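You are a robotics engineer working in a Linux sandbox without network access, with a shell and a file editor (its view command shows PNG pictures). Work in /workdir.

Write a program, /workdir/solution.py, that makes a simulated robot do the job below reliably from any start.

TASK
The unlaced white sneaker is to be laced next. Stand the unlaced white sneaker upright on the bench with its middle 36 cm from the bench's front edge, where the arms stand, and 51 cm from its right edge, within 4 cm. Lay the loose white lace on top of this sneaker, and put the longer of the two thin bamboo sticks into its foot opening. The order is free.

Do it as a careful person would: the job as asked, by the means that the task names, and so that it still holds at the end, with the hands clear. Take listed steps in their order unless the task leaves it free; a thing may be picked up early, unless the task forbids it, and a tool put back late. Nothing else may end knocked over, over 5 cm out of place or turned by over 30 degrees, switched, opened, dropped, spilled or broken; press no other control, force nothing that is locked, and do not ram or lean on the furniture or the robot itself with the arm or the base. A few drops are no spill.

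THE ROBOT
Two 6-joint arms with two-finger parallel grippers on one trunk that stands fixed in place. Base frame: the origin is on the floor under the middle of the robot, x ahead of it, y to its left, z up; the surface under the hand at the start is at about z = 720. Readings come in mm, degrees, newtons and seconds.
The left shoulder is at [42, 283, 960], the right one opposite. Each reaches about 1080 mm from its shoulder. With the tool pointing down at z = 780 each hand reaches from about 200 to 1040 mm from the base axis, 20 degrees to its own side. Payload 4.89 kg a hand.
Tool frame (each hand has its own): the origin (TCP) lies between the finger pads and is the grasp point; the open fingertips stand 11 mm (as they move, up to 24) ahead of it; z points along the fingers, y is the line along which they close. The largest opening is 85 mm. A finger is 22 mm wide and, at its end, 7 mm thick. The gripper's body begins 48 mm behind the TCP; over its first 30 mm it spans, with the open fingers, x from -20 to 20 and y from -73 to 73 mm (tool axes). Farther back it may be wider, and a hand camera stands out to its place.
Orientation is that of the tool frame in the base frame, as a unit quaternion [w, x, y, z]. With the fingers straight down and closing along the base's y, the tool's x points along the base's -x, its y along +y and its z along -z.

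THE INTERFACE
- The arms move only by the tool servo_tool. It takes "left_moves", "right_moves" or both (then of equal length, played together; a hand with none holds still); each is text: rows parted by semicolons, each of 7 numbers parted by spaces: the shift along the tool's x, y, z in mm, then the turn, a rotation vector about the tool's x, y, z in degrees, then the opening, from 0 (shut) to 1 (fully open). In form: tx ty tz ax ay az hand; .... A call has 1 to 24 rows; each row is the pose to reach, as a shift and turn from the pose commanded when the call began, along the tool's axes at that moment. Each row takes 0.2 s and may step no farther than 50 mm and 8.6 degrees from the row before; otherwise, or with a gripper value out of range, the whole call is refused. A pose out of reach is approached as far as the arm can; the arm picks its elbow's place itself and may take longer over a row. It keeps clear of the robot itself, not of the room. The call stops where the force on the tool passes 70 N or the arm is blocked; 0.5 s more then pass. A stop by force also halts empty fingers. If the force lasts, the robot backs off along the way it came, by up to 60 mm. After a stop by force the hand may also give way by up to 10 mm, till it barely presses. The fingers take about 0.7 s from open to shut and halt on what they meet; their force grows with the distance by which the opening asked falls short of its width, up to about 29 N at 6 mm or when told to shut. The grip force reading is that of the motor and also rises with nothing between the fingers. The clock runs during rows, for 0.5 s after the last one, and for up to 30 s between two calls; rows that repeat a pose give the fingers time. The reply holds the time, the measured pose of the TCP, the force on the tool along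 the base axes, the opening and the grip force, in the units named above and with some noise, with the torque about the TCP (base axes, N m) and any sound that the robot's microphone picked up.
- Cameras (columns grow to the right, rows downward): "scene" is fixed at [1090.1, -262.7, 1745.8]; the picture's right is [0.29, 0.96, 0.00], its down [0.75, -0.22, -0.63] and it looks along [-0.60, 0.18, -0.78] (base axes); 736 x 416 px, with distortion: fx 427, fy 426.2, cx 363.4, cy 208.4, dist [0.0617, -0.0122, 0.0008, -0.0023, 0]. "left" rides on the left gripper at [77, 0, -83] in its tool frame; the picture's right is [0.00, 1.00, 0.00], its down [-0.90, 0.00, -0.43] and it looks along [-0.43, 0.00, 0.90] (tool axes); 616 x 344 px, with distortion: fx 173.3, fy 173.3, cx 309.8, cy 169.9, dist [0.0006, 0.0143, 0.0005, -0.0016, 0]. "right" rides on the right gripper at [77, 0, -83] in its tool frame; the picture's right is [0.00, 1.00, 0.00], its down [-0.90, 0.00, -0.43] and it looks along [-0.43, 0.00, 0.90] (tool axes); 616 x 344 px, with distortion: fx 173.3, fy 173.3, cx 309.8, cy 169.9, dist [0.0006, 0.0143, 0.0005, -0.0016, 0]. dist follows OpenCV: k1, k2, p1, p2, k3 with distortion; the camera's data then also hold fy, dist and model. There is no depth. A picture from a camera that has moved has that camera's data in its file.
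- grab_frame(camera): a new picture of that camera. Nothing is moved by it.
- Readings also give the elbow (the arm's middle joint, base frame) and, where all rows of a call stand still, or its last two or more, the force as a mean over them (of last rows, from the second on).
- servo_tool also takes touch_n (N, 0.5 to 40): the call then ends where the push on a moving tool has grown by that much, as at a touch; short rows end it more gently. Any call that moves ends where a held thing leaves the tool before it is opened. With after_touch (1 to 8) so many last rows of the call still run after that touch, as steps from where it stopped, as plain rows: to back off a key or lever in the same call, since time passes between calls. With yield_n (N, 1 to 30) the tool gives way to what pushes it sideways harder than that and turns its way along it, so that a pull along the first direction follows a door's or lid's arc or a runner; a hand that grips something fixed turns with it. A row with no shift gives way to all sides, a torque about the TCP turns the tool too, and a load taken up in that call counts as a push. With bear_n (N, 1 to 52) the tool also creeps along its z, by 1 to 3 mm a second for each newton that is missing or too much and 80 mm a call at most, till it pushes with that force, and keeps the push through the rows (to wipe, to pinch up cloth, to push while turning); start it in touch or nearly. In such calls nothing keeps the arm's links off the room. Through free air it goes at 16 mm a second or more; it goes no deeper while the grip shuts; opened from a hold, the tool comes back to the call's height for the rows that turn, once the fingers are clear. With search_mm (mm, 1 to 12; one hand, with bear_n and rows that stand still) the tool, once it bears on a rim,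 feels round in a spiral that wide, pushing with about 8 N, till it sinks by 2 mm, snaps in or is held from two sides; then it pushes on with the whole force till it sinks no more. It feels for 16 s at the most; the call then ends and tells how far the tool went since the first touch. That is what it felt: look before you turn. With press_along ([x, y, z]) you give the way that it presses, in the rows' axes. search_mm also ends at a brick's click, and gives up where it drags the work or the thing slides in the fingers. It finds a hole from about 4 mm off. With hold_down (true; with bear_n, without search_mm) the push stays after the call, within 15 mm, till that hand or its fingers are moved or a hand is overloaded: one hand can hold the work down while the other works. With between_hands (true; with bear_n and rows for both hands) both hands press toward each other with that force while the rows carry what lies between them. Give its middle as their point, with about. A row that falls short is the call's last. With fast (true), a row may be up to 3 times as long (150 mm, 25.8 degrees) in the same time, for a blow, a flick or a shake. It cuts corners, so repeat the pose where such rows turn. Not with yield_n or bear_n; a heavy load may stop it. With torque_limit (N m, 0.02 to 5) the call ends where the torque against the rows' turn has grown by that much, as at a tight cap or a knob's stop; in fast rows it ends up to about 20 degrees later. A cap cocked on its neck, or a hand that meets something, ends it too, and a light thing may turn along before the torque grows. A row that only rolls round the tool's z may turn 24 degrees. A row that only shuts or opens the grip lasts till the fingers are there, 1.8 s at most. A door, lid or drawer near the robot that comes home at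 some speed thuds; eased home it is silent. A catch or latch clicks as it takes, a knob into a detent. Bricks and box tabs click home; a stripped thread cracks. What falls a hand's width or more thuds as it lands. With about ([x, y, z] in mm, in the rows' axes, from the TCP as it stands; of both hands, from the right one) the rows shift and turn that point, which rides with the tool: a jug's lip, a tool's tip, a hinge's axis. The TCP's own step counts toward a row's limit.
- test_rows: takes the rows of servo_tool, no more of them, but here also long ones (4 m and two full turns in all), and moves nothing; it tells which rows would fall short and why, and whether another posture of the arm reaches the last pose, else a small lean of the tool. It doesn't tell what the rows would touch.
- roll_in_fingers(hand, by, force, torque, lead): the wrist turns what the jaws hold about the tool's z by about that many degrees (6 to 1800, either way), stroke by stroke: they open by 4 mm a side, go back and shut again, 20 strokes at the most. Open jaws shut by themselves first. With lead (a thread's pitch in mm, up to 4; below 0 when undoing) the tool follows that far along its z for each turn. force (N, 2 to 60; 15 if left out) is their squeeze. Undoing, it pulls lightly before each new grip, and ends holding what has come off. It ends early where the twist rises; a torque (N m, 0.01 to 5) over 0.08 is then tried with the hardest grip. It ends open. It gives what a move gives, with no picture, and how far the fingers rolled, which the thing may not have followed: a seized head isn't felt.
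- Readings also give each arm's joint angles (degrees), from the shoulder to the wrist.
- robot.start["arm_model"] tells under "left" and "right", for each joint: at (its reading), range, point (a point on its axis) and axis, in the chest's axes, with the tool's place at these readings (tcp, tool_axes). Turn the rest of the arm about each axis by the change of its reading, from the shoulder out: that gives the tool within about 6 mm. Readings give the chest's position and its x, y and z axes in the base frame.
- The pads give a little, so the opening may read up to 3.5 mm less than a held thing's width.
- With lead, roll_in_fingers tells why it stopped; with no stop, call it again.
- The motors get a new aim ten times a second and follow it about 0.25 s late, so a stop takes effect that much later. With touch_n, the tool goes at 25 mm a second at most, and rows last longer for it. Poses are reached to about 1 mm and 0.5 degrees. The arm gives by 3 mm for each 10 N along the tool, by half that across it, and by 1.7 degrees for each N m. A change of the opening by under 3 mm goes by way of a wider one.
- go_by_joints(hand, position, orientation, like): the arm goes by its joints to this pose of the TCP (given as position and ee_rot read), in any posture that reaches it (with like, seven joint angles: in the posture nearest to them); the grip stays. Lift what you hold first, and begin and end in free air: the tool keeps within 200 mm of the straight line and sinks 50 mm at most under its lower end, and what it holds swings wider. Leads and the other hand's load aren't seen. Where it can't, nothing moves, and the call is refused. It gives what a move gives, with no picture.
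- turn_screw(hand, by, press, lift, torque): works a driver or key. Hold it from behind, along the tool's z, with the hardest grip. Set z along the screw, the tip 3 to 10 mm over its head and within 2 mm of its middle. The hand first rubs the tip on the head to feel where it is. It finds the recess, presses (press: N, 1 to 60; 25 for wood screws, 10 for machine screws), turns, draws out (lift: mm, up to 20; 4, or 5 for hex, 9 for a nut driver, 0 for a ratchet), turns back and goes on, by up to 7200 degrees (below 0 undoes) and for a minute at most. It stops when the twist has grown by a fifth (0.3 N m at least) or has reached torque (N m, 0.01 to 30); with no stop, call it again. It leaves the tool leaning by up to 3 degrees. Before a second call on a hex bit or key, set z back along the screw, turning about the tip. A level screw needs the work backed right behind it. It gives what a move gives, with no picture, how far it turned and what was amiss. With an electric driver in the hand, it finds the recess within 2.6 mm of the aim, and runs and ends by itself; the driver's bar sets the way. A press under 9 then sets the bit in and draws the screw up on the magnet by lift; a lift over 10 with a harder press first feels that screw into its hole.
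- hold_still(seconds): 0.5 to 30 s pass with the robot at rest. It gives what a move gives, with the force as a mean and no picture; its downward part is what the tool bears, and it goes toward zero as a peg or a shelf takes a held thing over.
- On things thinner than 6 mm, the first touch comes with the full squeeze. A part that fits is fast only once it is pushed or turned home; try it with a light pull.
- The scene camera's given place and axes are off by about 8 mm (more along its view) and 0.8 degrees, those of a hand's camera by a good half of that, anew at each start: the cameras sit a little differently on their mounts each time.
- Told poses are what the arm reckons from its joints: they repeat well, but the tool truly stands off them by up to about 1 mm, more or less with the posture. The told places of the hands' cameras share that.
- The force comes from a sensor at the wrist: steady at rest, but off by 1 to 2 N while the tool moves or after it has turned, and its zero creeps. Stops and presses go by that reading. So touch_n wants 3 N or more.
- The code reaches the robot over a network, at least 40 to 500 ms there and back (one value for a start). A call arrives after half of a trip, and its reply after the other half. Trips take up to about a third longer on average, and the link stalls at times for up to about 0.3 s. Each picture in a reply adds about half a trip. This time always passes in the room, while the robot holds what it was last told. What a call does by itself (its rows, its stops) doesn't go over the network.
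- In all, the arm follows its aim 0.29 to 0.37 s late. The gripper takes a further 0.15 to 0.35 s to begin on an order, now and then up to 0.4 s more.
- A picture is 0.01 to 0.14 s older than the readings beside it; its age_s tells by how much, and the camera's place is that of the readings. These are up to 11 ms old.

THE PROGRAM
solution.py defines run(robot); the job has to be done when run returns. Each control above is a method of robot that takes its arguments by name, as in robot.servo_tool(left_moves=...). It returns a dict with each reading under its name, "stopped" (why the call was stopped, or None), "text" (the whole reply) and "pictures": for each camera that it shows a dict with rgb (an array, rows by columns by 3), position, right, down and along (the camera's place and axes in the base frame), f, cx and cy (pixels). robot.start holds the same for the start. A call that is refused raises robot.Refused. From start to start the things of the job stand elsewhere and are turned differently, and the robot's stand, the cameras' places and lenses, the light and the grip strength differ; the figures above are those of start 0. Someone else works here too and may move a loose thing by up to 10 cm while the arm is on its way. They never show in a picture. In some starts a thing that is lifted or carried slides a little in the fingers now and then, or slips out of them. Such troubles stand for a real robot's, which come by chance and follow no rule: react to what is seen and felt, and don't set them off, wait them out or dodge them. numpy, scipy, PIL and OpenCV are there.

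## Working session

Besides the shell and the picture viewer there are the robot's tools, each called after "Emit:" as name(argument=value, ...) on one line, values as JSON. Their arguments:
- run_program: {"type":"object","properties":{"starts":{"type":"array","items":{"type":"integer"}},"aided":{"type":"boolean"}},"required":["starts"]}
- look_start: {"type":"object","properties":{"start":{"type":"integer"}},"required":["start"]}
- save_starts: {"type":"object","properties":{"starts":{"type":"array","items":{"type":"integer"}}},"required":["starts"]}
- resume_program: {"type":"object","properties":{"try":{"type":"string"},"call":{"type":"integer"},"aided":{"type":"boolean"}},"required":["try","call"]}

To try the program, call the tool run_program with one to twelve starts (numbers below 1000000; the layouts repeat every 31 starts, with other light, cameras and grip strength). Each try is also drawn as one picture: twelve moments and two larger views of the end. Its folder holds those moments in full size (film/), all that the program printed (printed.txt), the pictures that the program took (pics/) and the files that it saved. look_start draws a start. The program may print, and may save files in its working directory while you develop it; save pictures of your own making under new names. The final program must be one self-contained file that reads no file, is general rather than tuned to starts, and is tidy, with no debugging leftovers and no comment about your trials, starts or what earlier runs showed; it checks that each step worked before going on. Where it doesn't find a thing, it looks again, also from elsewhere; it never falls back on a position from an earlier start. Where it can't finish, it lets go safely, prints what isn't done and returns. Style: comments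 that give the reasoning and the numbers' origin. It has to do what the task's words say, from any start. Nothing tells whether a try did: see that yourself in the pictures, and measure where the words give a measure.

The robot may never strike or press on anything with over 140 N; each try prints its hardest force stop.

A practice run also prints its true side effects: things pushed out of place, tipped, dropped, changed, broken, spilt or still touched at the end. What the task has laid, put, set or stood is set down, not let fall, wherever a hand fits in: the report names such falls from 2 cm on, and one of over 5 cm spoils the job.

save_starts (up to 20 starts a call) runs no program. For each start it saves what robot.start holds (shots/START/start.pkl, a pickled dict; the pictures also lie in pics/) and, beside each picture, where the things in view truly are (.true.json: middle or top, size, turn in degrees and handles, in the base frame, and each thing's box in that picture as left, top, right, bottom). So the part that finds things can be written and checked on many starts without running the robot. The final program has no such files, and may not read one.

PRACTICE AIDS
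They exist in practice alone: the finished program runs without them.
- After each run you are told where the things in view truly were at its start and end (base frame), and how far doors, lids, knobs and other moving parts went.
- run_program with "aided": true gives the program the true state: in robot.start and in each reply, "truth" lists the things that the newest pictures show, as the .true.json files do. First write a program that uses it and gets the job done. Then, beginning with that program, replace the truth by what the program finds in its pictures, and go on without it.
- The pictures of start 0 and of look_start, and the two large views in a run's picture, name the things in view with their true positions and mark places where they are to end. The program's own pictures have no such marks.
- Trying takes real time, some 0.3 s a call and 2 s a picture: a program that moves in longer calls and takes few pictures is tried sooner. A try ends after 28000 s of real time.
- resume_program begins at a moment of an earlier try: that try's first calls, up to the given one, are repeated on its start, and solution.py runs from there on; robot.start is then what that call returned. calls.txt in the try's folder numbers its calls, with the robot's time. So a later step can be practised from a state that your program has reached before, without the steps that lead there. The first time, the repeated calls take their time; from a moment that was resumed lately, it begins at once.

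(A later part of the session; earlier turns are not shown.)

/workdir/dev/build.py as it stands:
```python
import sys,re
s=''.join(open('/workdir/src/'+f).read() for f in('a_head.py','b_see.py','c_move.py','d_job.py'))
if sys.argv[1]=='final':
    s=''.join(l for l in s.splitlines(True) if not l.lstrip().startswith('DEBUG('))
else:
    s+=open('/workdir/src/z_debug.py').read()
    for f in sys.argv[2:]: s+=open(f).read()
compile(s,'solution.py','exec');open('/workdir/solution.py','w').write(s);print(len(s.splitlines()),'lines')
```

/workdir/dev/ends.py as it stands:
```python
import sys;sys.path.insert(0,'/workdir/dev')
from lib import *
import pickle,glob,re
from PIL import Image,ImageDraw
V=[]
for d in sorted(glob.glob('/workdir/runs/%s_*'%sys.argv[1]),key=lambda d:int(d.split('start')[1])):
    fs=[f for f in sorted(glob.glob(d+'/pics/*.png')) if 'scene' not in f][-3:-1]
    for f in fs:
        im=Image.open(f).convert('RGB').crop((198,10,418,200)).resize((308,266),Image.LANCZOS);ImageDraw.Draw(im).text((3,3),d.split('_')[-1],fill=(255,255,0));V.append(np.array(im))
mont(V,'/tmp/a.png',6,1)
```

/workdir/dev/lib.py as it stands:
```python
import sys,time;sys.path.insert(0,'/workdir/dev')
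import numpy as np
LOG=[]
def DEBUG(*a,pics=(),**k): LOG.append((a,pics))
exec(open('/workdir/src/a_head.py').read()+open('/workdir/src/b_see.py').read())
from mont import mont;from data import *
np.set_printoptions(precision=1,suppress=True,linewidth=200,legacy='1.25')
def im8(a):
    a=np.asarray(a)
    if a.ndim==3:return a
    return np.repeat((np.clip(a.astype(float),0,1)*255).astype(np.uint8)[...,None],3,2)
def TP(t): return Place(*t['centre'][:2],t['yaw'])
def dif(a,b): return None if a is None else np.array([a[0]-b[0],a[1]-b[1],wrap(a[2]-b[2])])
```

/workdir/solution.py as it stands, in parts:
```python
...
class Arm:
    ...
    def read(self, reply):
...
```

Emit:
run_program(starts=[3002,3004,3010,3028,3000,3001,3003,3005,3006,3007,3008,3009])

```text
start 3002: the program ran to its end; ended at 247 s after 133 calls; force stops 0; side effects: none; picture: runs/055_start3002/film.png
truly, at the start (base frame, mm): unlaced white sneaker middle [273.0, 140.0, 773.0], turned -87.0 degrees; workbench top [535.0, -20.0, 720.0], turned -90.0 degrees; white lace middle [351.0, -257.0, 727.0]; bamboo lacing stick middle [570.0, 125.0, 722.0], turned 65.0 degrees; cream polishing rag middle [722.0, -133.0, 726.0], its own corners [[643.0, -107.0, 723.0], [645.0, -108.0, 729.0], [794.0, -97.0, 729.0], [792.0, -94.0, 723.0]], 55% lying open; striped lace middle [679.0, 297.0, 750.0]; shoe cleaner spray trigger middle [509.0, -531.0, 900.0], turned to -0.0 degrees (shut 0.0, open 20.0); white sneaker middle [691.0, 245.0, 773.0], turned -54.0 degrees; black canvas shoe middle [757.0, -32.0, 764.0], turned 169.0 degrees; brown dusting brush middle [705.0, -385.0, 737.0], turned -2.0 degrees; sponge middle [550.0, -450.0, 736.0]; beige skate shoe middle [950.0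, 425.0, 867.0], turned 19.0 degrees
truly, at the end (base frame, mm): unlaced white sneaker middle [535.0, -114.0, 773.0], turned 90.0 degrees; workbench top [535.0, -20.0, 720.0], turned -90.0 degrees; white lace middle [539.0, -89.0, 804.0]; bamboo lacing stick middle [537.0, -187.0, 792.0], turned 91.0 degrees; cream polishing rag middle [722.0, -133.0, 726.0], its own corners [[643.0, -107.0, 723.0], [645.0, -108.0, 729.0], [794.0, -97.0, 729.0], [792.0, -94.0, 723.0]], 55% lying open; black canvas shoe middle [757.0, -32.0, 764.0], turned 169.0 degrees; shoe cleaner spray trigger middle [509.0, -531.0, 900.0], turned to -0.0 degrees (shut 0.0, open 20.0)
truly, parts that move: shoe cleaner spray trigger turns from 0 (shut) to 20 (open) degrees: -0 at the start, -0 to -0 on the way, -0 at the end
Moving the sneaker.
It slipped out of the fingers.
Moving the sneaker.
Putting the stick in.
Laying the lace.
Done: the sneaker stands at its place, with the stick in it and the lace on top.
rounds 5

start 3004: the program ran to its end; ended at 209 s after 115 calls; force stops 0; side effects: none; picture: runs/055_start3004/film.png
truly, at the start (base frame, mm): unlaced white sneaker middle [337.0, 218.0, 773.0], turned 1.0 degrees; workbench top [485.0, 30.0, 720.0], turned -90.0 degrees; white lace middle [301.0, -207.0, 727.0]; bamboo lacing stick middle [520.0, 175.0, 722.0], turned 65.0 degrees; striped lace middle [629.0, 347.0, 750.0]; beige skate shoe middle [900.0, 475.0, 867.0], turned 19.0 degrees; white sneaker middle [641.0, 295.0, 773.0], turned -54.0 degrees; beige skate shoe middle [880.0, 507.0, 777.0], turned 13.0 degrees; orange-heeled running shoe middle [941.0, 388.0, 849.0], turned 11.0 degrees; orange-heeled running shoe middle [905.0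, 422.0, 771.0], turned 7.0 degrees; blue palm brush middle [799.0, 282.0, 735.0], turned -65.0 degrees
truly, at the end (base frame, mm): unlaced white sneaker middle [486.0, -68.0, 773.0], turned 90.0 degrees; white lace middle [482.0, -43.0, 803.0]; bamboo lacing stick middle [484.0, -135.0, 790.0], turned 88.0 degrees; cream polishing rag middle [672.0, -83.0, 726.0], its own corners [[593.0, -57.0, 723.0], [595.0, -58.0, 729.0], [744.0, -46.0, 729.0], [742.0, -44.0, 723.0]], 55% lying open; black canvas shoe middle [707.0, 19.0, 764.0], turned 169.0 degrees; shoe cleaner spray trigger middle [460.0, -481.0, 900.0], turned to -0.0 degrees (shut 0.0, open 20.0)
truly, parts that move: shoe cleaner spray trigger turns from 0 (shut) to 20 (open) degrees: -0 at the start, -0 to -0 on the way, -0 at the end
Moving the sneaker.
Putting the stick in.
Laying the lace.
Done: the sneaker stands at its place, with the stick in it and the lace on top.
rounds 4

start 3010: the program ran to its end; ended at 196 s after 112 calls; force stops 0; side effects: none; picture: runs/055_start3010/film.png
truly, at the start (base frame, mm): unlaced white sneaker middle [326.0, 31.0, 773.0], turned 91.0 degrees; workbench top [485.0, -70.0, 720.0], turned -90.0 degrees; white lace middle [301.0, -307.0, 727.0]; bamboo lacing stick middle [520.0, 75.0, 722.0], turned 65.0 degrees; shoe cleaner spray trigger middle [459.0, -581.0, 900.0], turned to -0.0 degrees (shut 0.0, open 20.0); white sneaker middle [641.0, 195.0, 773.0], turned -54.0 degrees; striped lace middle [629.0, 247.0, 750.0]; brown dusting brush middle [655.0, -435.0, 737.0], turned -2.0 degrees; sponge middle [500.0, -500.0, 736.0]; shoe cleaner spray middle [470.0, -610.0, 832.0], turned -70.0 degrees; pale buffing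 brush middle [595.0, -560.0, 737.0], turned -95.0 degrees; blue palm brush middle [799.0, 182.0, 735.0], turned -65.0 degrees; black canvas shoe middle [768.0, 10.0, 764.0], turned -6.0 degrees; black lace middle [831.0, 111.0, 742.0]; black polishing brush middle [670.0, -565.0, 737.0], turned -86.0 degrees; black lace middle [837.0, 126.0, 730.0]
truly, at the end (base frame, mm): unlaced white sneaker middle [479.0, -167.0, 773.0], turned 90.0 degrees; workbench top [485.0, -70.0, 720.0], turned -90.0 degrees; white lace middle [475.0, -144.0, 802.0]; bamboo lacing stick middle [482.0, -242.0, 793.0], turned 91.0 degrees; cream polishing rag middle [672.0, -183.0, 726.0], its own corners [[593.0, -157.0, 723.0], [595.0, -158.0, 729.0], [744.0, -147.0, 729.0], [742.0, -144.0, 723.0]], 55% lying open; black canvas shoe middle [707.0, -82.0, 764.0], turned 169.0 degrees; shoe cleaner spray trigger middle [459.0, -581.0, 900.0], turned to -0.0 degrees (shut 0.0, open 20.0)
truly, parts that move: shoe cleaner spray trigger turns from 0 (shut) to 20 (open) degrees: -0 at the start, -0 to -0 on the way, -0 at the end
Moving the sneaker.
Putting the stick in.
Laying the lace.
Done: the sneaker stands at its place, with the stick in it and the lace on top.
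rounds 4

start 3028: the program ran to its end; ended at 234 s after 121 calls; force stops 0; side effects: none; picture: runs/055_start3028/film.png
truly, at the start (base frame, mm): unlaced white sneaker middle [340.0, 136.0, 773.0], turned -87.0 degrees; workbench top [485.0, -70.0, 720.0], turned -90.0 degrees; white lace middle [301.0, -307.0, 727.0]; bamboo lacing stick middle [520.0, 75.0, 722.0], turned 65.0 degrees; white sneaker middle [641.0, 195.0, 773.0], turned -54.0 degrees; striped lace middle [629.0, 247.0, 750.0]; blue palm brush middle [799.0, 182.0, 735.0], turned -65.0 degrees; black lace middle [831.0, 111.0, 742.0]; beige skate shoe middle [900.0, 375.0, 867.0], turned 19.0 degrees; black canvas shoe middle [768.0, 10.0, 764.0], turned -6.0 degrees; black lace middle [837.0, 126.0, 730.0]; orange-heeled running shoe middle [941.0, 288.0, 849.0], turned 11.0 degrees; shoe cleaner spray trigger middle [459.0, -581.0, 900.0], turned to -0.0 degrees (shut 0.0, open 20.0); short bamboo stick middle [857.0, 180.0, 722.0], turned 84.0 degrees; cream polishing rag middle [672.0, -183.0, 726.0], its own corners [[593.0, -157.0, 723.0], [595.0, -158.0, 729.0], [744.0, -147.0, 729.0], [742.0, -144.0, 723.0]], 55% lying open; brown dusting brush middle [655.0, -435.0, 737.0], turned -2.0 degrees
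truly, at the end (base frame, mm): unlaced white sneaker middle [478.0, -159.0, 773.0], turned 90.0 degrees; workbench top [485.0, -70.0, 720.0], turned -90.0 degrees; white lace middle [476.0, -140.0, 804.0]; bamboo lacing stick middle [480.0, -232.0, 792.0], turned 91.0 degrees; cream polishing rag middle [672.0, -183.0, 726.0], its own corners [[593.0, -157.0, 723.0], [595.0, -158.0, 729.0], [744.0, -147.0, 729.0], [742.0, -144.0, 723.0]], 55% lying open; black canvas shoe middle [707.0, -82.0, 764.0], turned 169.0 degrees; shoe cleaner spray trigger middle [459.0, -581.0, 900.0], turned to -0.0 degrees (shut 0.0, open 20.0)
truly, parts that move: shoe cleaner spray trigger turns from 0 (shut) to 20 (open) degrees: -0 at the start, -0 to -0 on the way, -0 at the end
Moving the sneaker.
Putting the stick in.
Laying the lace.
Done: the sneaker stands at its place, with the stick in it and the lace on top.
rounds 4

start 3000: the program ran to its end; ended at 210 s after 116 calls; force stops 0; side effects: none; picture: runs/055_start3000/film.png
truly, at the start (base frame, mm): unlaced white sneaker middle [371.0, 146.0, 773.0], turned 46.0 degrees; workbench top [585.0, 30.0, 720.0], turned -90.0 degrees; white lace middle [401.0, -207.0, 727.0]; bamboo lacing stick middle [620.0, 175.0, 722.0], turned 65.0 degrees; shoe cleaner spray trigger middle [560.0, -481.0, 900.0], turned to -0.0 degrees (shut 0.0, open 20.0); sponge middle [600.0, -400.0, 736.0]; shoe cleaner spray middle [570.0, -510.0, 832.0], turned -70.0 degrees; brown dusting brush middle [755.0, -335.0, 737.0], turned -2.0 degrees; cream polishing rag middle [772.0, -83.0, 726.0], its own corners [[693.0, -57.0, 723.0], [695.0, -58.0, 729.0], [844.0, -46.0, 729.0], [842.0, -44.0, 723.0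]], 55% lying open
truly, at the end (base frame, mm): unlaced white sneaker middle [589.0, -69.0, 773.0], turned 90.0 degrees; white lace middle [592.0, -46.0, 807.0]; bamboo lacing stick middle [591.0, -143.0, 793.0], turned 91.0 degrees; cream polishing rag middle [772.0, -83.0, 726.0], its own corners [[693.0, -57.0, 723.0], [695.0, -58.0, 729.0], [844.0, -46.0, 729.0], [842.0, -44.0, 723.0]], 55% lying open; black canvas shoe middle [807.0, 19.0, 764.0], turned 169.0 degrees; shoe cleaner spray trigger middle [560.0, -481.0, 900.0], turned to -0.0 degrees (shut 0.0, open 20.0)
truly, parts that move: shoe cleaner spray trigger turns from 0 (shut) to 20 (open) degrees: -0 at the start, -0 to -0 on the way, -0 at the end
Moving the sneaker.
Putting the stick in.
Laying the lace.
Done: the sneaker stands at its place, with the stick in it and the lace on top.
rounds 4

start 3001: the program ran to its end; ended at 237 s after 105 calls; force stops 0; side effects: none; picture: runs/055_start3001/film.png
truly, at the start (base frame, mm): unlaced white sneaker middle [379.0, 93.0, 773.0], turned -46.0 degrees; workbench top [535.0, -20.0, 720.0], turned -90.0 degrees; white lace middle [351.0, -257.0, 727.0]; bamboo lacing stick middle [570.0, 125.0, 722.0], turned 65.0 degrees; shoe cleaner spray trigger middle [509.0, -531.0, 900.0], turned to -0.0 degrees (shut 0.0, open 20.0); white sneaker middle [691.0, 245.0, 773.0], turned -54.0 degrees; striped lace middle [679.0, 297.0, 750.0]; sponge middle [550.0, -450.0, 736.0]; shoe cleaner spray middle [520.0, -560.0, 832.0], turned -70.0 degrees
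truly, at the end (base frame, mm): unlaced white sneaker middle [521.0, -113.0, 773.0], turned 90.0 degrees; workbench top [535.0, -20.0, 720.0], turned -90.0 degrees; white lace middle [524.0, -88.0, 802.0]; bamboo lacing stick middle [521.0, -187.0, 792.0], turned 91.0 degrees; cream polishing rag middle [722.0, -133.0, 726.0], its own corners [[643.0, -107.0, 723.0], [645.0, -108.0, 729.0], [794.0, -97.0, 729.0], [792.0, -94.0, 723.0]], 55% lying open; black canvas shoe middle [757.0, -32.0, 764.0], turned 169.0 degrees; shoe cleaner spray trigger middle [509.0, -531.0, 900.0], turned to -0.0 degrees (shut 0.0, open 20.0)
truly, parts that move: shoe cleaner spray trigger turns from 0 (shut) to 20 (open) degrees: -0 at the start, -0 to -0 on the way, -0 at the end
Moving the sneaker.
Putting the stick in.
Laying the lace.
Done: the sneaker stands at its place, with the stick in it and the lace on top.
rounds 4

start 3003: the program ran to its end; ended at 203 s after 106 calls; force stops 0; side effects: none; picture: runs/055_start3003/film.png
truly, at the start (base frame, mm): unlaced white sneaker middle [401.0, 46.0, 773.0], turned 131.0 degrees; workbench top [585.0, -20.0, 720.0], turned -90.0 degrees; white lace middle [401.0, -257.0, 727.0]; bamboo lacing stick middle [620.0, 125.0, 722.0], turned 65.0 degrees; shoe cleaner spray trigger middle [559.0, -531.0, 900.0], turned to -0.0 degrees (shut 0.0, open 20.0); white sneaker middle [741.0, 245.0, 773.0], turned -54.0 degrees; striped lace middle [729.0, 297.0, 750.0]; shoe cleaner spray middle [570.0, -560.0, 832.0], turned -70.0 degrees; brown dusting brush middle [755.0, -385.0, 737.0], turned -2.0 degrees; sponge middle [600.0, -450.0, 736.0]; pale buffing brush middle [695.0, -510.0, 737.0],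 turned -95.0 degrees; black polishing brush middle [770.0, -515.0, 737.0], turned -86.0 degrees; lid of the black polish middle [865.0, -450.0, 735.0], turned -90.0 degrees; black canvas shoe middle [868.0, 60.0, 764.0], turned -6.0 degrees; black canvas shoe middle [807.0, -32.0, 764.0], turned 169.0 degrees; blue palm brush middle [899.0, 232.0, 735.0], turned -65.0 degrees
truly, at the end (base frame, mm): unlaced white sneaker middle [579.0, -114.0, 773.0], turned 90.0 degrees; workbench top [585.0, -20.0, 720.0], turned -90.0 degrees; white lace middle [583.0, -90.0, 804.0]; bamboo lacing stick middle [580.0, -189.0, 793.0], turned 90.0 degrees; cream polishing rag middle [772.0, -133.0, 726.0], its own corners [[693.0, -107.0, 723.0], [695.0, -108.0, 729.0], [844.0, -97.0, 729.0], [842.0, -94.0, 723.0]], 55% lying open; black canvas shoe middle [807.0, -32.0, 764.0], turned 169.0 degrees; shoe cleaner spray trigger middle [559.0, -531.0, 900.0], turned to -0.0 degrees (shut 0.0, open 20.0)
truly, parts that move: shoe cleaner spray trigger turns from 0 (shut) to 20 (open) degrees: -0 at the start, -0 to -0 on the way, -0 at the end
Moving the sneaker.
Putting the stick in.
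Laying the lace.
Done: the sneaker stands at its place, with the stick in it and the lace on top.
rounds 4

start 3005: the program ran to its end; ended at 198 s after 109 calls; force stops 0; side effects: none; picture: runs/055_start3005/film.png
truly, at the start (base frame, mm): unlaced white sneaker middle [339.0, 32.0, 773.0], turned 2.0 degrees; workbench top [585.0, -20.0, 720.0], turned -90.0 degrees; white lace middle [401.0, -257.0, 727.0]; bamboo lacing stick middle [620.0, 125.0, 722.0], turned 65.0 degrees; shoe cleaner spray trigger middle [559.0, -531.0, 900.0], turned to -0.0 degrees (shut 0.0, open 20.0); sponge middle [600.0, -450.0, 736.0]; shoe cleaner spray middle [570.0, -560.0, 832.0], turned -70.0 degrees; brown dusting brush middle [755.0, -385.0, 737.0], turned -2.0 degrees; pale buffing brush middle [695.0, -510.0, 737.0], turned -95.0 degrees; cream polishing rag middle [772.0, -133.0, 726.0], its own corners [[693.0, -107.0, 723.0], [695.0, -108.0, 729.0], [844.0, -97.0, 729.0], [842.0, -94.0, 723.0]], 55% lying open
truly, at the end (base frame, mm): unlaced white sneaker middle [594.0, -120.0, 773.0], turned 90.0 degrees; workbench top [585.0, -20.0, 720.0], turned -90.0 degrees; white lace middle [597.0, -96.0, 804.0]; bamboo lacing stick middle [594.0, -194.0, 792.0], turned 90.0 degrees; cream polishing rag middle [772.0, -133.0, 726.0], its own corners [[693.0, -107.0, 723.0], [695.0, -108.0, 729.0], [844.0, -97.0, 729.0], [842.0, -94.0, 723.0]], 55% lying open; black canvas shoe middle [807.0, -32.0, 764.0], turned 169.0 degrees; shoe cleaner spray trigger middle [559.0, -531.0, 900.0], turned to -0.0 degrees (shut 0.0, open 20.0)
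truly, parts that move: shoe cleaner spray trigger turns from 0 (shut) to 20 (open) degrees: -0 at the start, -0 to -0 on the way, -0 at the end
Moving the sneaker.
Putting the stick in.
Laying the lace.
Done: the sneaker stands at its place, with the stick in it and the lace on top.
rounds 4

start 3006: the program ran to its end; ended at 220 s after 105 calls; force stops 0; side effects: none; picture: runs/055_start3006/film.png
truly, at the start (base frame, mm): unlaced white sneaker middle [292.0, 29.0, 773.0], turned 51.0 degrees; workbench top [535.0, -70.0, 720.0], turned -90.0 degrees; white lace middle [351.0, -307.0, 727.0]; bamboo lacing stick middle [570.0, 75.0, 722.0], turned 65.0 degrees; shoe cleaner spray trigger middle [509.0, -581.0, 900.0], turned to -0.0 degrees (shut 0.0, open 20.0); white sneaker middle [691.0, 195.0, 773.0], turned -54.0 degrees; striped lace middle [679.0, 247.0, 750.0]; sponge middle [550.0, -500.0, 736.0]
truly, at the end (base frame, mm): unlaced white sneaker middle [532.0, -172.0, 773.0], turned 90.0 degrees; workbench top [535.0, -70.0, 720.0], turned -90.0 degrees; white lace middle [536.0, -147.0, 804.0]; bamboo lacing stick middle [534.0, -246.0, 793.0], turned 90.0 degrees; cream polishing rag middle [722.0, -183.0, 726.0], its own corners [[643.0, -157.0, 723.0], [645.0, -158.0, 729.0], [794.0, -147.0, 729.0], [792.0, -144.0, 723.0]], 55% lying open; black canvas shoe middle [757.0, -82.0, 764.0], turned 169.0 degrees; shoe cleaner spray trigger middle [509.0, -581.0, 900.0], turned to -0.0 degrees (shut 0.0, open 20.0)
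truly, parts that move: shoe cleaner spray trigger turns from 0 (shut) to 20 (open) degrees: -0 at the start, -0 to -0 on the way, -0 at the end
Moving the sneaker.
Putting the stick in.
Laying the lace.
Done: the sneaker stands at its place, with the stick in it and the lace on top.
rounds 4

start 3007: the program ran to its end; ended at 206 s after 125 calls; force stops 0; side effects: none; picture: runs/055_start3007/film.png
truly, at the start (base frame, mm): unlaced white sneaker middle [317.0, 56.0, 773.0], turned -42.0 degrees; workbench top [535.0, -20.0, 720.0], turned -90.0 degrees; white lace middle [351.0, -257.0, 727.0]; bamboo lacing stick middle [570.0, 125.0, 722.0], turned 65.0 degrees; shoe cleaner spray trigger middle [509.0, -531.0, 900.0], turned to -0.0 degrees (shut 0.0, open 20.0); brown dusting brush middle [705.0, -385.0, 737.0], turned -2.0 degrees; white sneaker middle [691.0, 245.0, 773.0], turned -54.0 degrees; striped lace middle [679.0, 297.0, 750.0]; sponge middle [550.0, -450.0, 736.0]; cream polishing rag middle [722.0, -133.0, 726.0], its own corners [[643.0, -107.0, 723.0], [645.0, -108.0, 729.0], [794.0, -97.0, 729.0], [792.0, -94.0, 723.0]], 55% lying open; shoe cleaner spray middle [520.0, -560.0, 832.0], turned -70.0 degrees; pale buffing brush middle [645.0, -510.0, 737.0], turned -95.0 degrees; lid of the black polish middle [815.0, -450.0, 735.0], turned -90.0 degrees; black polishing brush middle [720.0, -515.0, 737.0], turned -86.0 degrees; black canvas shoe middle [757.0, -32.0, 764.0], turned 169.0 degrees
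truly, at the end (base frame, mm): unlaced white sneaker middle [530.0, -125.0, 773.0], turned 90.0 degrees; workbench top [535.0, -20.0, 720.0], turned -90.0 degrees; white lace middle [534.0, -101.0, 804.0]; bamboo lacing stick middle [533.0, -200.0, 793.0], turned 90.0 degrees; cream polishing rag middle [722.0, -133.0, 726.0], its own corners [[643.0, -107.0, 723.0], [645.0, -108.0, 729.0], [794.0, -97.0, 729.0], [792.0, -94.0, 723.0]], 55% lying open; black canvas shoe middle [757.0, -32.0, 764.0], turned 169.0 degrees; shoe cleaner spray trigger middle [509.0, -531.0, 900.0], turned to -0.0 degrees (shut 0.0, open 20.0)
truly, parts that move: shoe cleaner spray trigger turns from 0 (shut) to 20 (open) degrees: -0 at the start, -0 to -0 on the way, -0 at the end
Moving the sneaker.
Moving the sneaker.
Putting the stick in.
Laying the lace.
Done: the sneaker stands at its place, with the stick in it and the lace on top.
rounds 5

start 3008: the program ran to its end; ended at 221 s after 113 calls; force stops 0; side effects: none; picture: runs/055_start3008/film.png
truly, at the start (base frame, mm): unlaced white sneaker middle [288.0, 253.0, 773.0], turned 47.0 degrees; workbench top [485.0, 30.0, 720.0], turned -90.0 degrees; white lace middle [301.0, -207.0, 727.0]; bamboo lacing stick middle [520.0, 175.0, 722.0], turned 65.0 degrees; striped lace middle [629.0, 347.0, 750.0]; black canvas shoe middle [707.0, 18.0, 764.0], turned 169.0 degrees; cream polishing rag middle [672.0, -83.0, 726.0], its own corners [[593.0, -57.0, 723.0], [595.0, -58.0, 729.0], [744.0, -47.0, 729.0], [742.0, -44.0, 723.0]], 55% lying open; white sneaker middle [641.0, 295.0, 773.0], turned -54.0 degrees; black canvas shoe middle [769.0, 110.0, 764.0], turned -6.0 degrees; beige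 skate shoe middle [900.0, 475.0, 867.0], turned 19.0 degrees
truly, at the end (base frame, mm): unlaced white sneaker middle [476.0, -74.0, 773.0], turned 90.0 degrees; workbench top [485.0, 30.0, 720.0], turned -90.0 degrees; white lace middle [478.0, -48.0, 802.0]; bamboo lacing stick middle [479.0, -145.0, 791.0], turned 91.0 degrees; cream polishing rag middle [672.0, -83.0, 726.0], its own corners [[593.0, -57.0, 723.0], [595.0, -58.0, 729.0], [744.0, -47.0, 729.0], [742.0, -44.0, 723.0]], 55% lying open; black canvas shoe middle [707.0, 18.0, 764.0], turned 169.0 degrees; shoe cleaner spray trigger middle [459.0, -481.0, 900.0], turned to -0.0 degrees (shut 0.0, open 20.0)
truly, parts that move: shoe cleaner spray trigger turns from 0 (shut) to 20 (open) degrees: -0 at the start, -0 to -0 on the way, -0 at the end
Moving the sneaker.
Putting the stick in.
Laying the lace.
Done: the sneaker stands at its place, with the stick in it and the lace on top.
rounds 4

start 3009: the program ran to its end; ended at 194 s after 109 calls; force stops 0; side effects: none; picture: runs/055_start3009/film.png
truly, at the start (base frame, mm): unlaced white sneaker middle [329.0, 18.0, 773.0], turned -43.0 degrees; workbench top [535.0, -20.0, 720.0], turned -90.0 degrees; white lace middle [351.0, -257.0, 727.0]; bamboo lacing stick middle [570.0, 125.0, 722.0], turned 65.0 degrees; shoe cleaner spray trigger middle [510.0, -531.0, 900.0], turned to -0.0 degrees (shut 0.0, open 20.0); white sneaker middle [691.0, 245.0, 773.0], turned -54.0 degrees; striped lace middle [679.0, 297.0, 750.0]; shoe cleaner spray middle [520.0, -560.0, 832.0], turned -70.0 degrees; brown dusting brush middle [705.0, -385.0, 737.0], turned -2.0 degrees; sponge middle [550.0, -450.0, 736.0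]; pale buffing brush middle [645.0, -510.0, 737.0], turned -95.0 degrees; black polishing brush middle [720.0, -515.0, 737.0], turned -86.0 degrees; lid of the black polish middle [815.0, -450.0, 735.0], turned -90.0 degrees; tin of black polish middle [815.0, -450.0, 730.0], turned -90.0 degrees; cream polishing rag middle [722.0, -133.0, 726.0], its own corners [[643.0, -107.0, 723.0], [645.0, -108.0, 729.0], [794.0, -96.0, 729.0], [792.0, -94.0, 723.0]], 55% lying open
truly, at the end (base frame, mm): unlaced white sneaker middle [527.0, -115.0, 773.0], turned 90.0 degrees; workbench top [535.0, -20.0, 720.0], turned -90.0 degrees; white lace middle [531.0, -88.0, 802.0]; bamboo lacing stick middle [526.0, -171.0, 786.0], turned 92.0 degrees; cream polishing rag middle [722.0, -133.0, 726.0], its own corners [[643.0, -107.0, 723.0], [645.0, -108.0, 729.0], [794.0, -96.0, 729.0], [792.0, -94.0, 723.0]], 55% lying open; black canvas shoe middle [757.0, -31.0, 764.0], turned 169.0 degrees; shoe cleaner spray trigger middle [510.0, -531.0, 900.0], turned to -0.0 degrees (shut 0.0, open 20.0)
truly, parts that move: shoe cleaner spray trigger turns from 0 (shut) to 20 (open) degrees: -0 at the start, -0 to -0 on the way, -0 at the end
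Moving the sneaker.
Putting the stick in.
Laying the lace.
Done: the sneaker stands at its place, with the stick in it and the lace on top.
rounds 4
```

```bash
cd /workdir; python3 dev/ends.py 055; python3 dev/margins.py 055
```

```text
bench tries 1(055_3000) 1(055_3001) 1(055_3002) .. 1 .. 1(055_3009) 1(055_3010) 1(055_3028)
first cand 0.618(055_3005) 0.73(055_3000) 0.76(055_3009) .. 0.789 .. 0.817(055_3010) 0.828(055_3002) 0.86(055_3008)
first pics 5(055_3000) 5(055_3001) 5(055_3002) .. 5 .. 5(055_3009) 5(055_3010) 5(055_3028)
bare 0.006(055_3000) 0.007(055_3006) 0.007(055_3028) .. 0.014 .. 0.017(055_3002) 0.018(055_3003) 0.018(055_3008)
mount rms 0.359(055_3000) 0.368(055_3010) 0.397(055_3009) .. 0.471 .. 0.559(055_3004) 0.575(055_3003) 0.586(055_3028)
mount shift 2.5(055_3010) 2.7(055_3000) 3.6(055_3009) .. 6.4 .. 9.1(055_3002) 10.1(055_3004) 10.6(055_3028)
pics to grip 3(055_3000) 3(055_3001) 3(055_3001) .. 3 .. 3(055_3028) 3(055_3028) 5(055_3000)
line 0.23(055_3000) 0.23(055_3003) 0.24(055_3000) .. 0.3 .. 0.36(055_3007) 0.36(055_3008) 0.37(055_3004)
len 159(055_3010) 161(055_3003) 161(055_3007) .. 173 .. 177(055_3006) 177(055_3007) 177(055_3010)
lace thick 0.378(055_3028) 0.386(055_3010) 0.4(055_3000) .. 0.437 .. 0.476(055_3008) 0.476(055_3009) 0.481(055_3001)
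lace area 2904(055_3010) 2992(055_3028) 3084(055_3008) .. 3736.0 .. 4124(055_3003) 4148(055_3028) 4228(055_3001)
```

View /tmp/a.png

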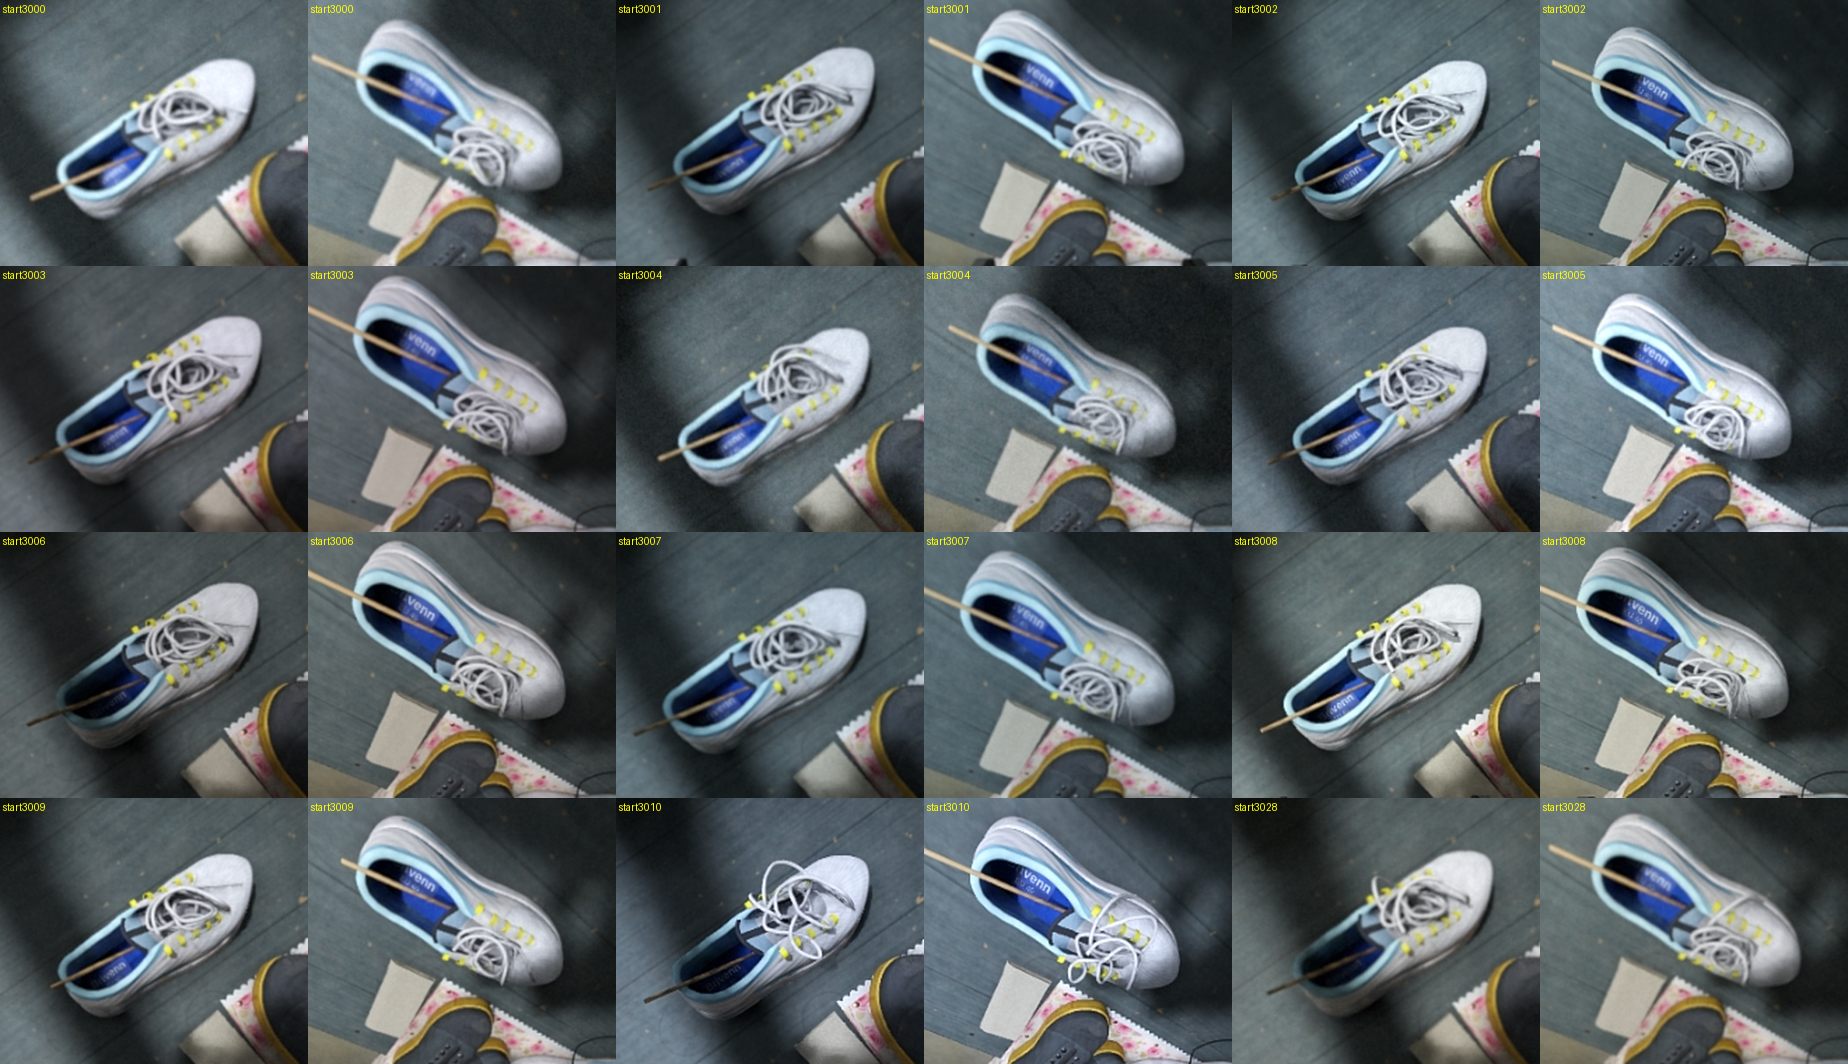

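```bash
cd /workdir; python3 dev/build.py final; grep -n "DEBUG\|pickle\|open(\|truth\|start [0-9]\|trial\|tried\|runs\b" solution.py; awk 'length>104{print FNR": "length}' solution.py; python3 -m pyflakes solution.py 2>&1 | head; python3 - <<'E'
import ast,re,collections
s=open('/workdir/solution.py').read();t=ast.parse(s)
defs=[]
for n in ast.walk(t):
    if isinstance(n,(ast.FunctionDef,ast.ClassDef)):defs.append(n.name)
    if isinstance(n,ast.alias):defs.append(n.asname or n.name)
for n in t.body:
    if isinstance(n,ast.Assign):
        for x in ast.walk(n.targets[0]):
            if isinstance(x,ast.Name):defs.append(x.id)
uses=collections.Counter()
for n in ast.walk(t):
    if isinstance(n,ast.Name) and isinstance(n.ctx,ast.Load):uses[n.id]+=1
    if isinstance(n,ast.Attribute) and isinstance(n.ctx,ast.Load):uses[n.attr]+=1
print('unused',[d for d in defs if not uses[d]])
for f in ast.walk(t):
    if isinstance(f,ast.FunctionDef):
        st={x.id for x in ast.walk(f) if isinstance(x,ast.Name) and isinstance(x.ctx,ast.Store)}|{a.arg for a in f.args.args}
        ld={x.id for x in ast.walk(f) if isinstance(x,ast.Name) and isinstance(x.ctx,ast.Load)}
        if st-ld-{'_','self'}:print(f.name,st-ld-{'_'})
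st={x.attr for x in ast.walk(t) if isinstance(x,ast.Attribute) and isinstance(x.ctx,ast.Store)}
print('attrs unused',[a for a in st if not uses[a]])
E
tail -15 solution.py; python3 dev/mock.py 1 | tail -3
```

```text
1203 lines
30:# middle, x runs to the toe, z up. Its ten yellow lace loops are its clearest marks.
357:    runs = []
372:            runs.append((gain[row, end], grid[0, 0] + np.array(ends) @ [right, down]))
374:    for _, ends in sorted(runs, key=lambda run: -run[0])[:150]:
1067:        """One attempt; gives the grip that was tried."""
1161:        """One attempt; gives the grip that was tried."""
python3.13: No module named pyflakes
unused ['__init__', '__init__', '__init__']
attrs unused []
            arm.move(opening=min(1.0, arm.width / WIDEST + 0.3), rest=3)
        arm.rise(TRAVEL_Z + 100)


def run(robot):
    job = Job(robot)
    try:
        job.do()
    except (Unfinished, robot.Refused) as reason:
        print(reason)
        job.let_go()
    if job.not_done():
        print(f"Not finished: {'; '.join(job.not_done())}.")
    else:
        print("Done: the sneaker stands at its place, with the stick in it and the lace on top.")
Putting the stick in.
Laying the lace.
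Done: the sneaker stands at its place, with the stick in it and the lace on top.
```

```bash
cd /workdir; cp solution.py dev/final_056.py; md5sum solution.py
```

```text
ef6db4295ea2faa7490ce4d187b5d2a5  solution.py
```

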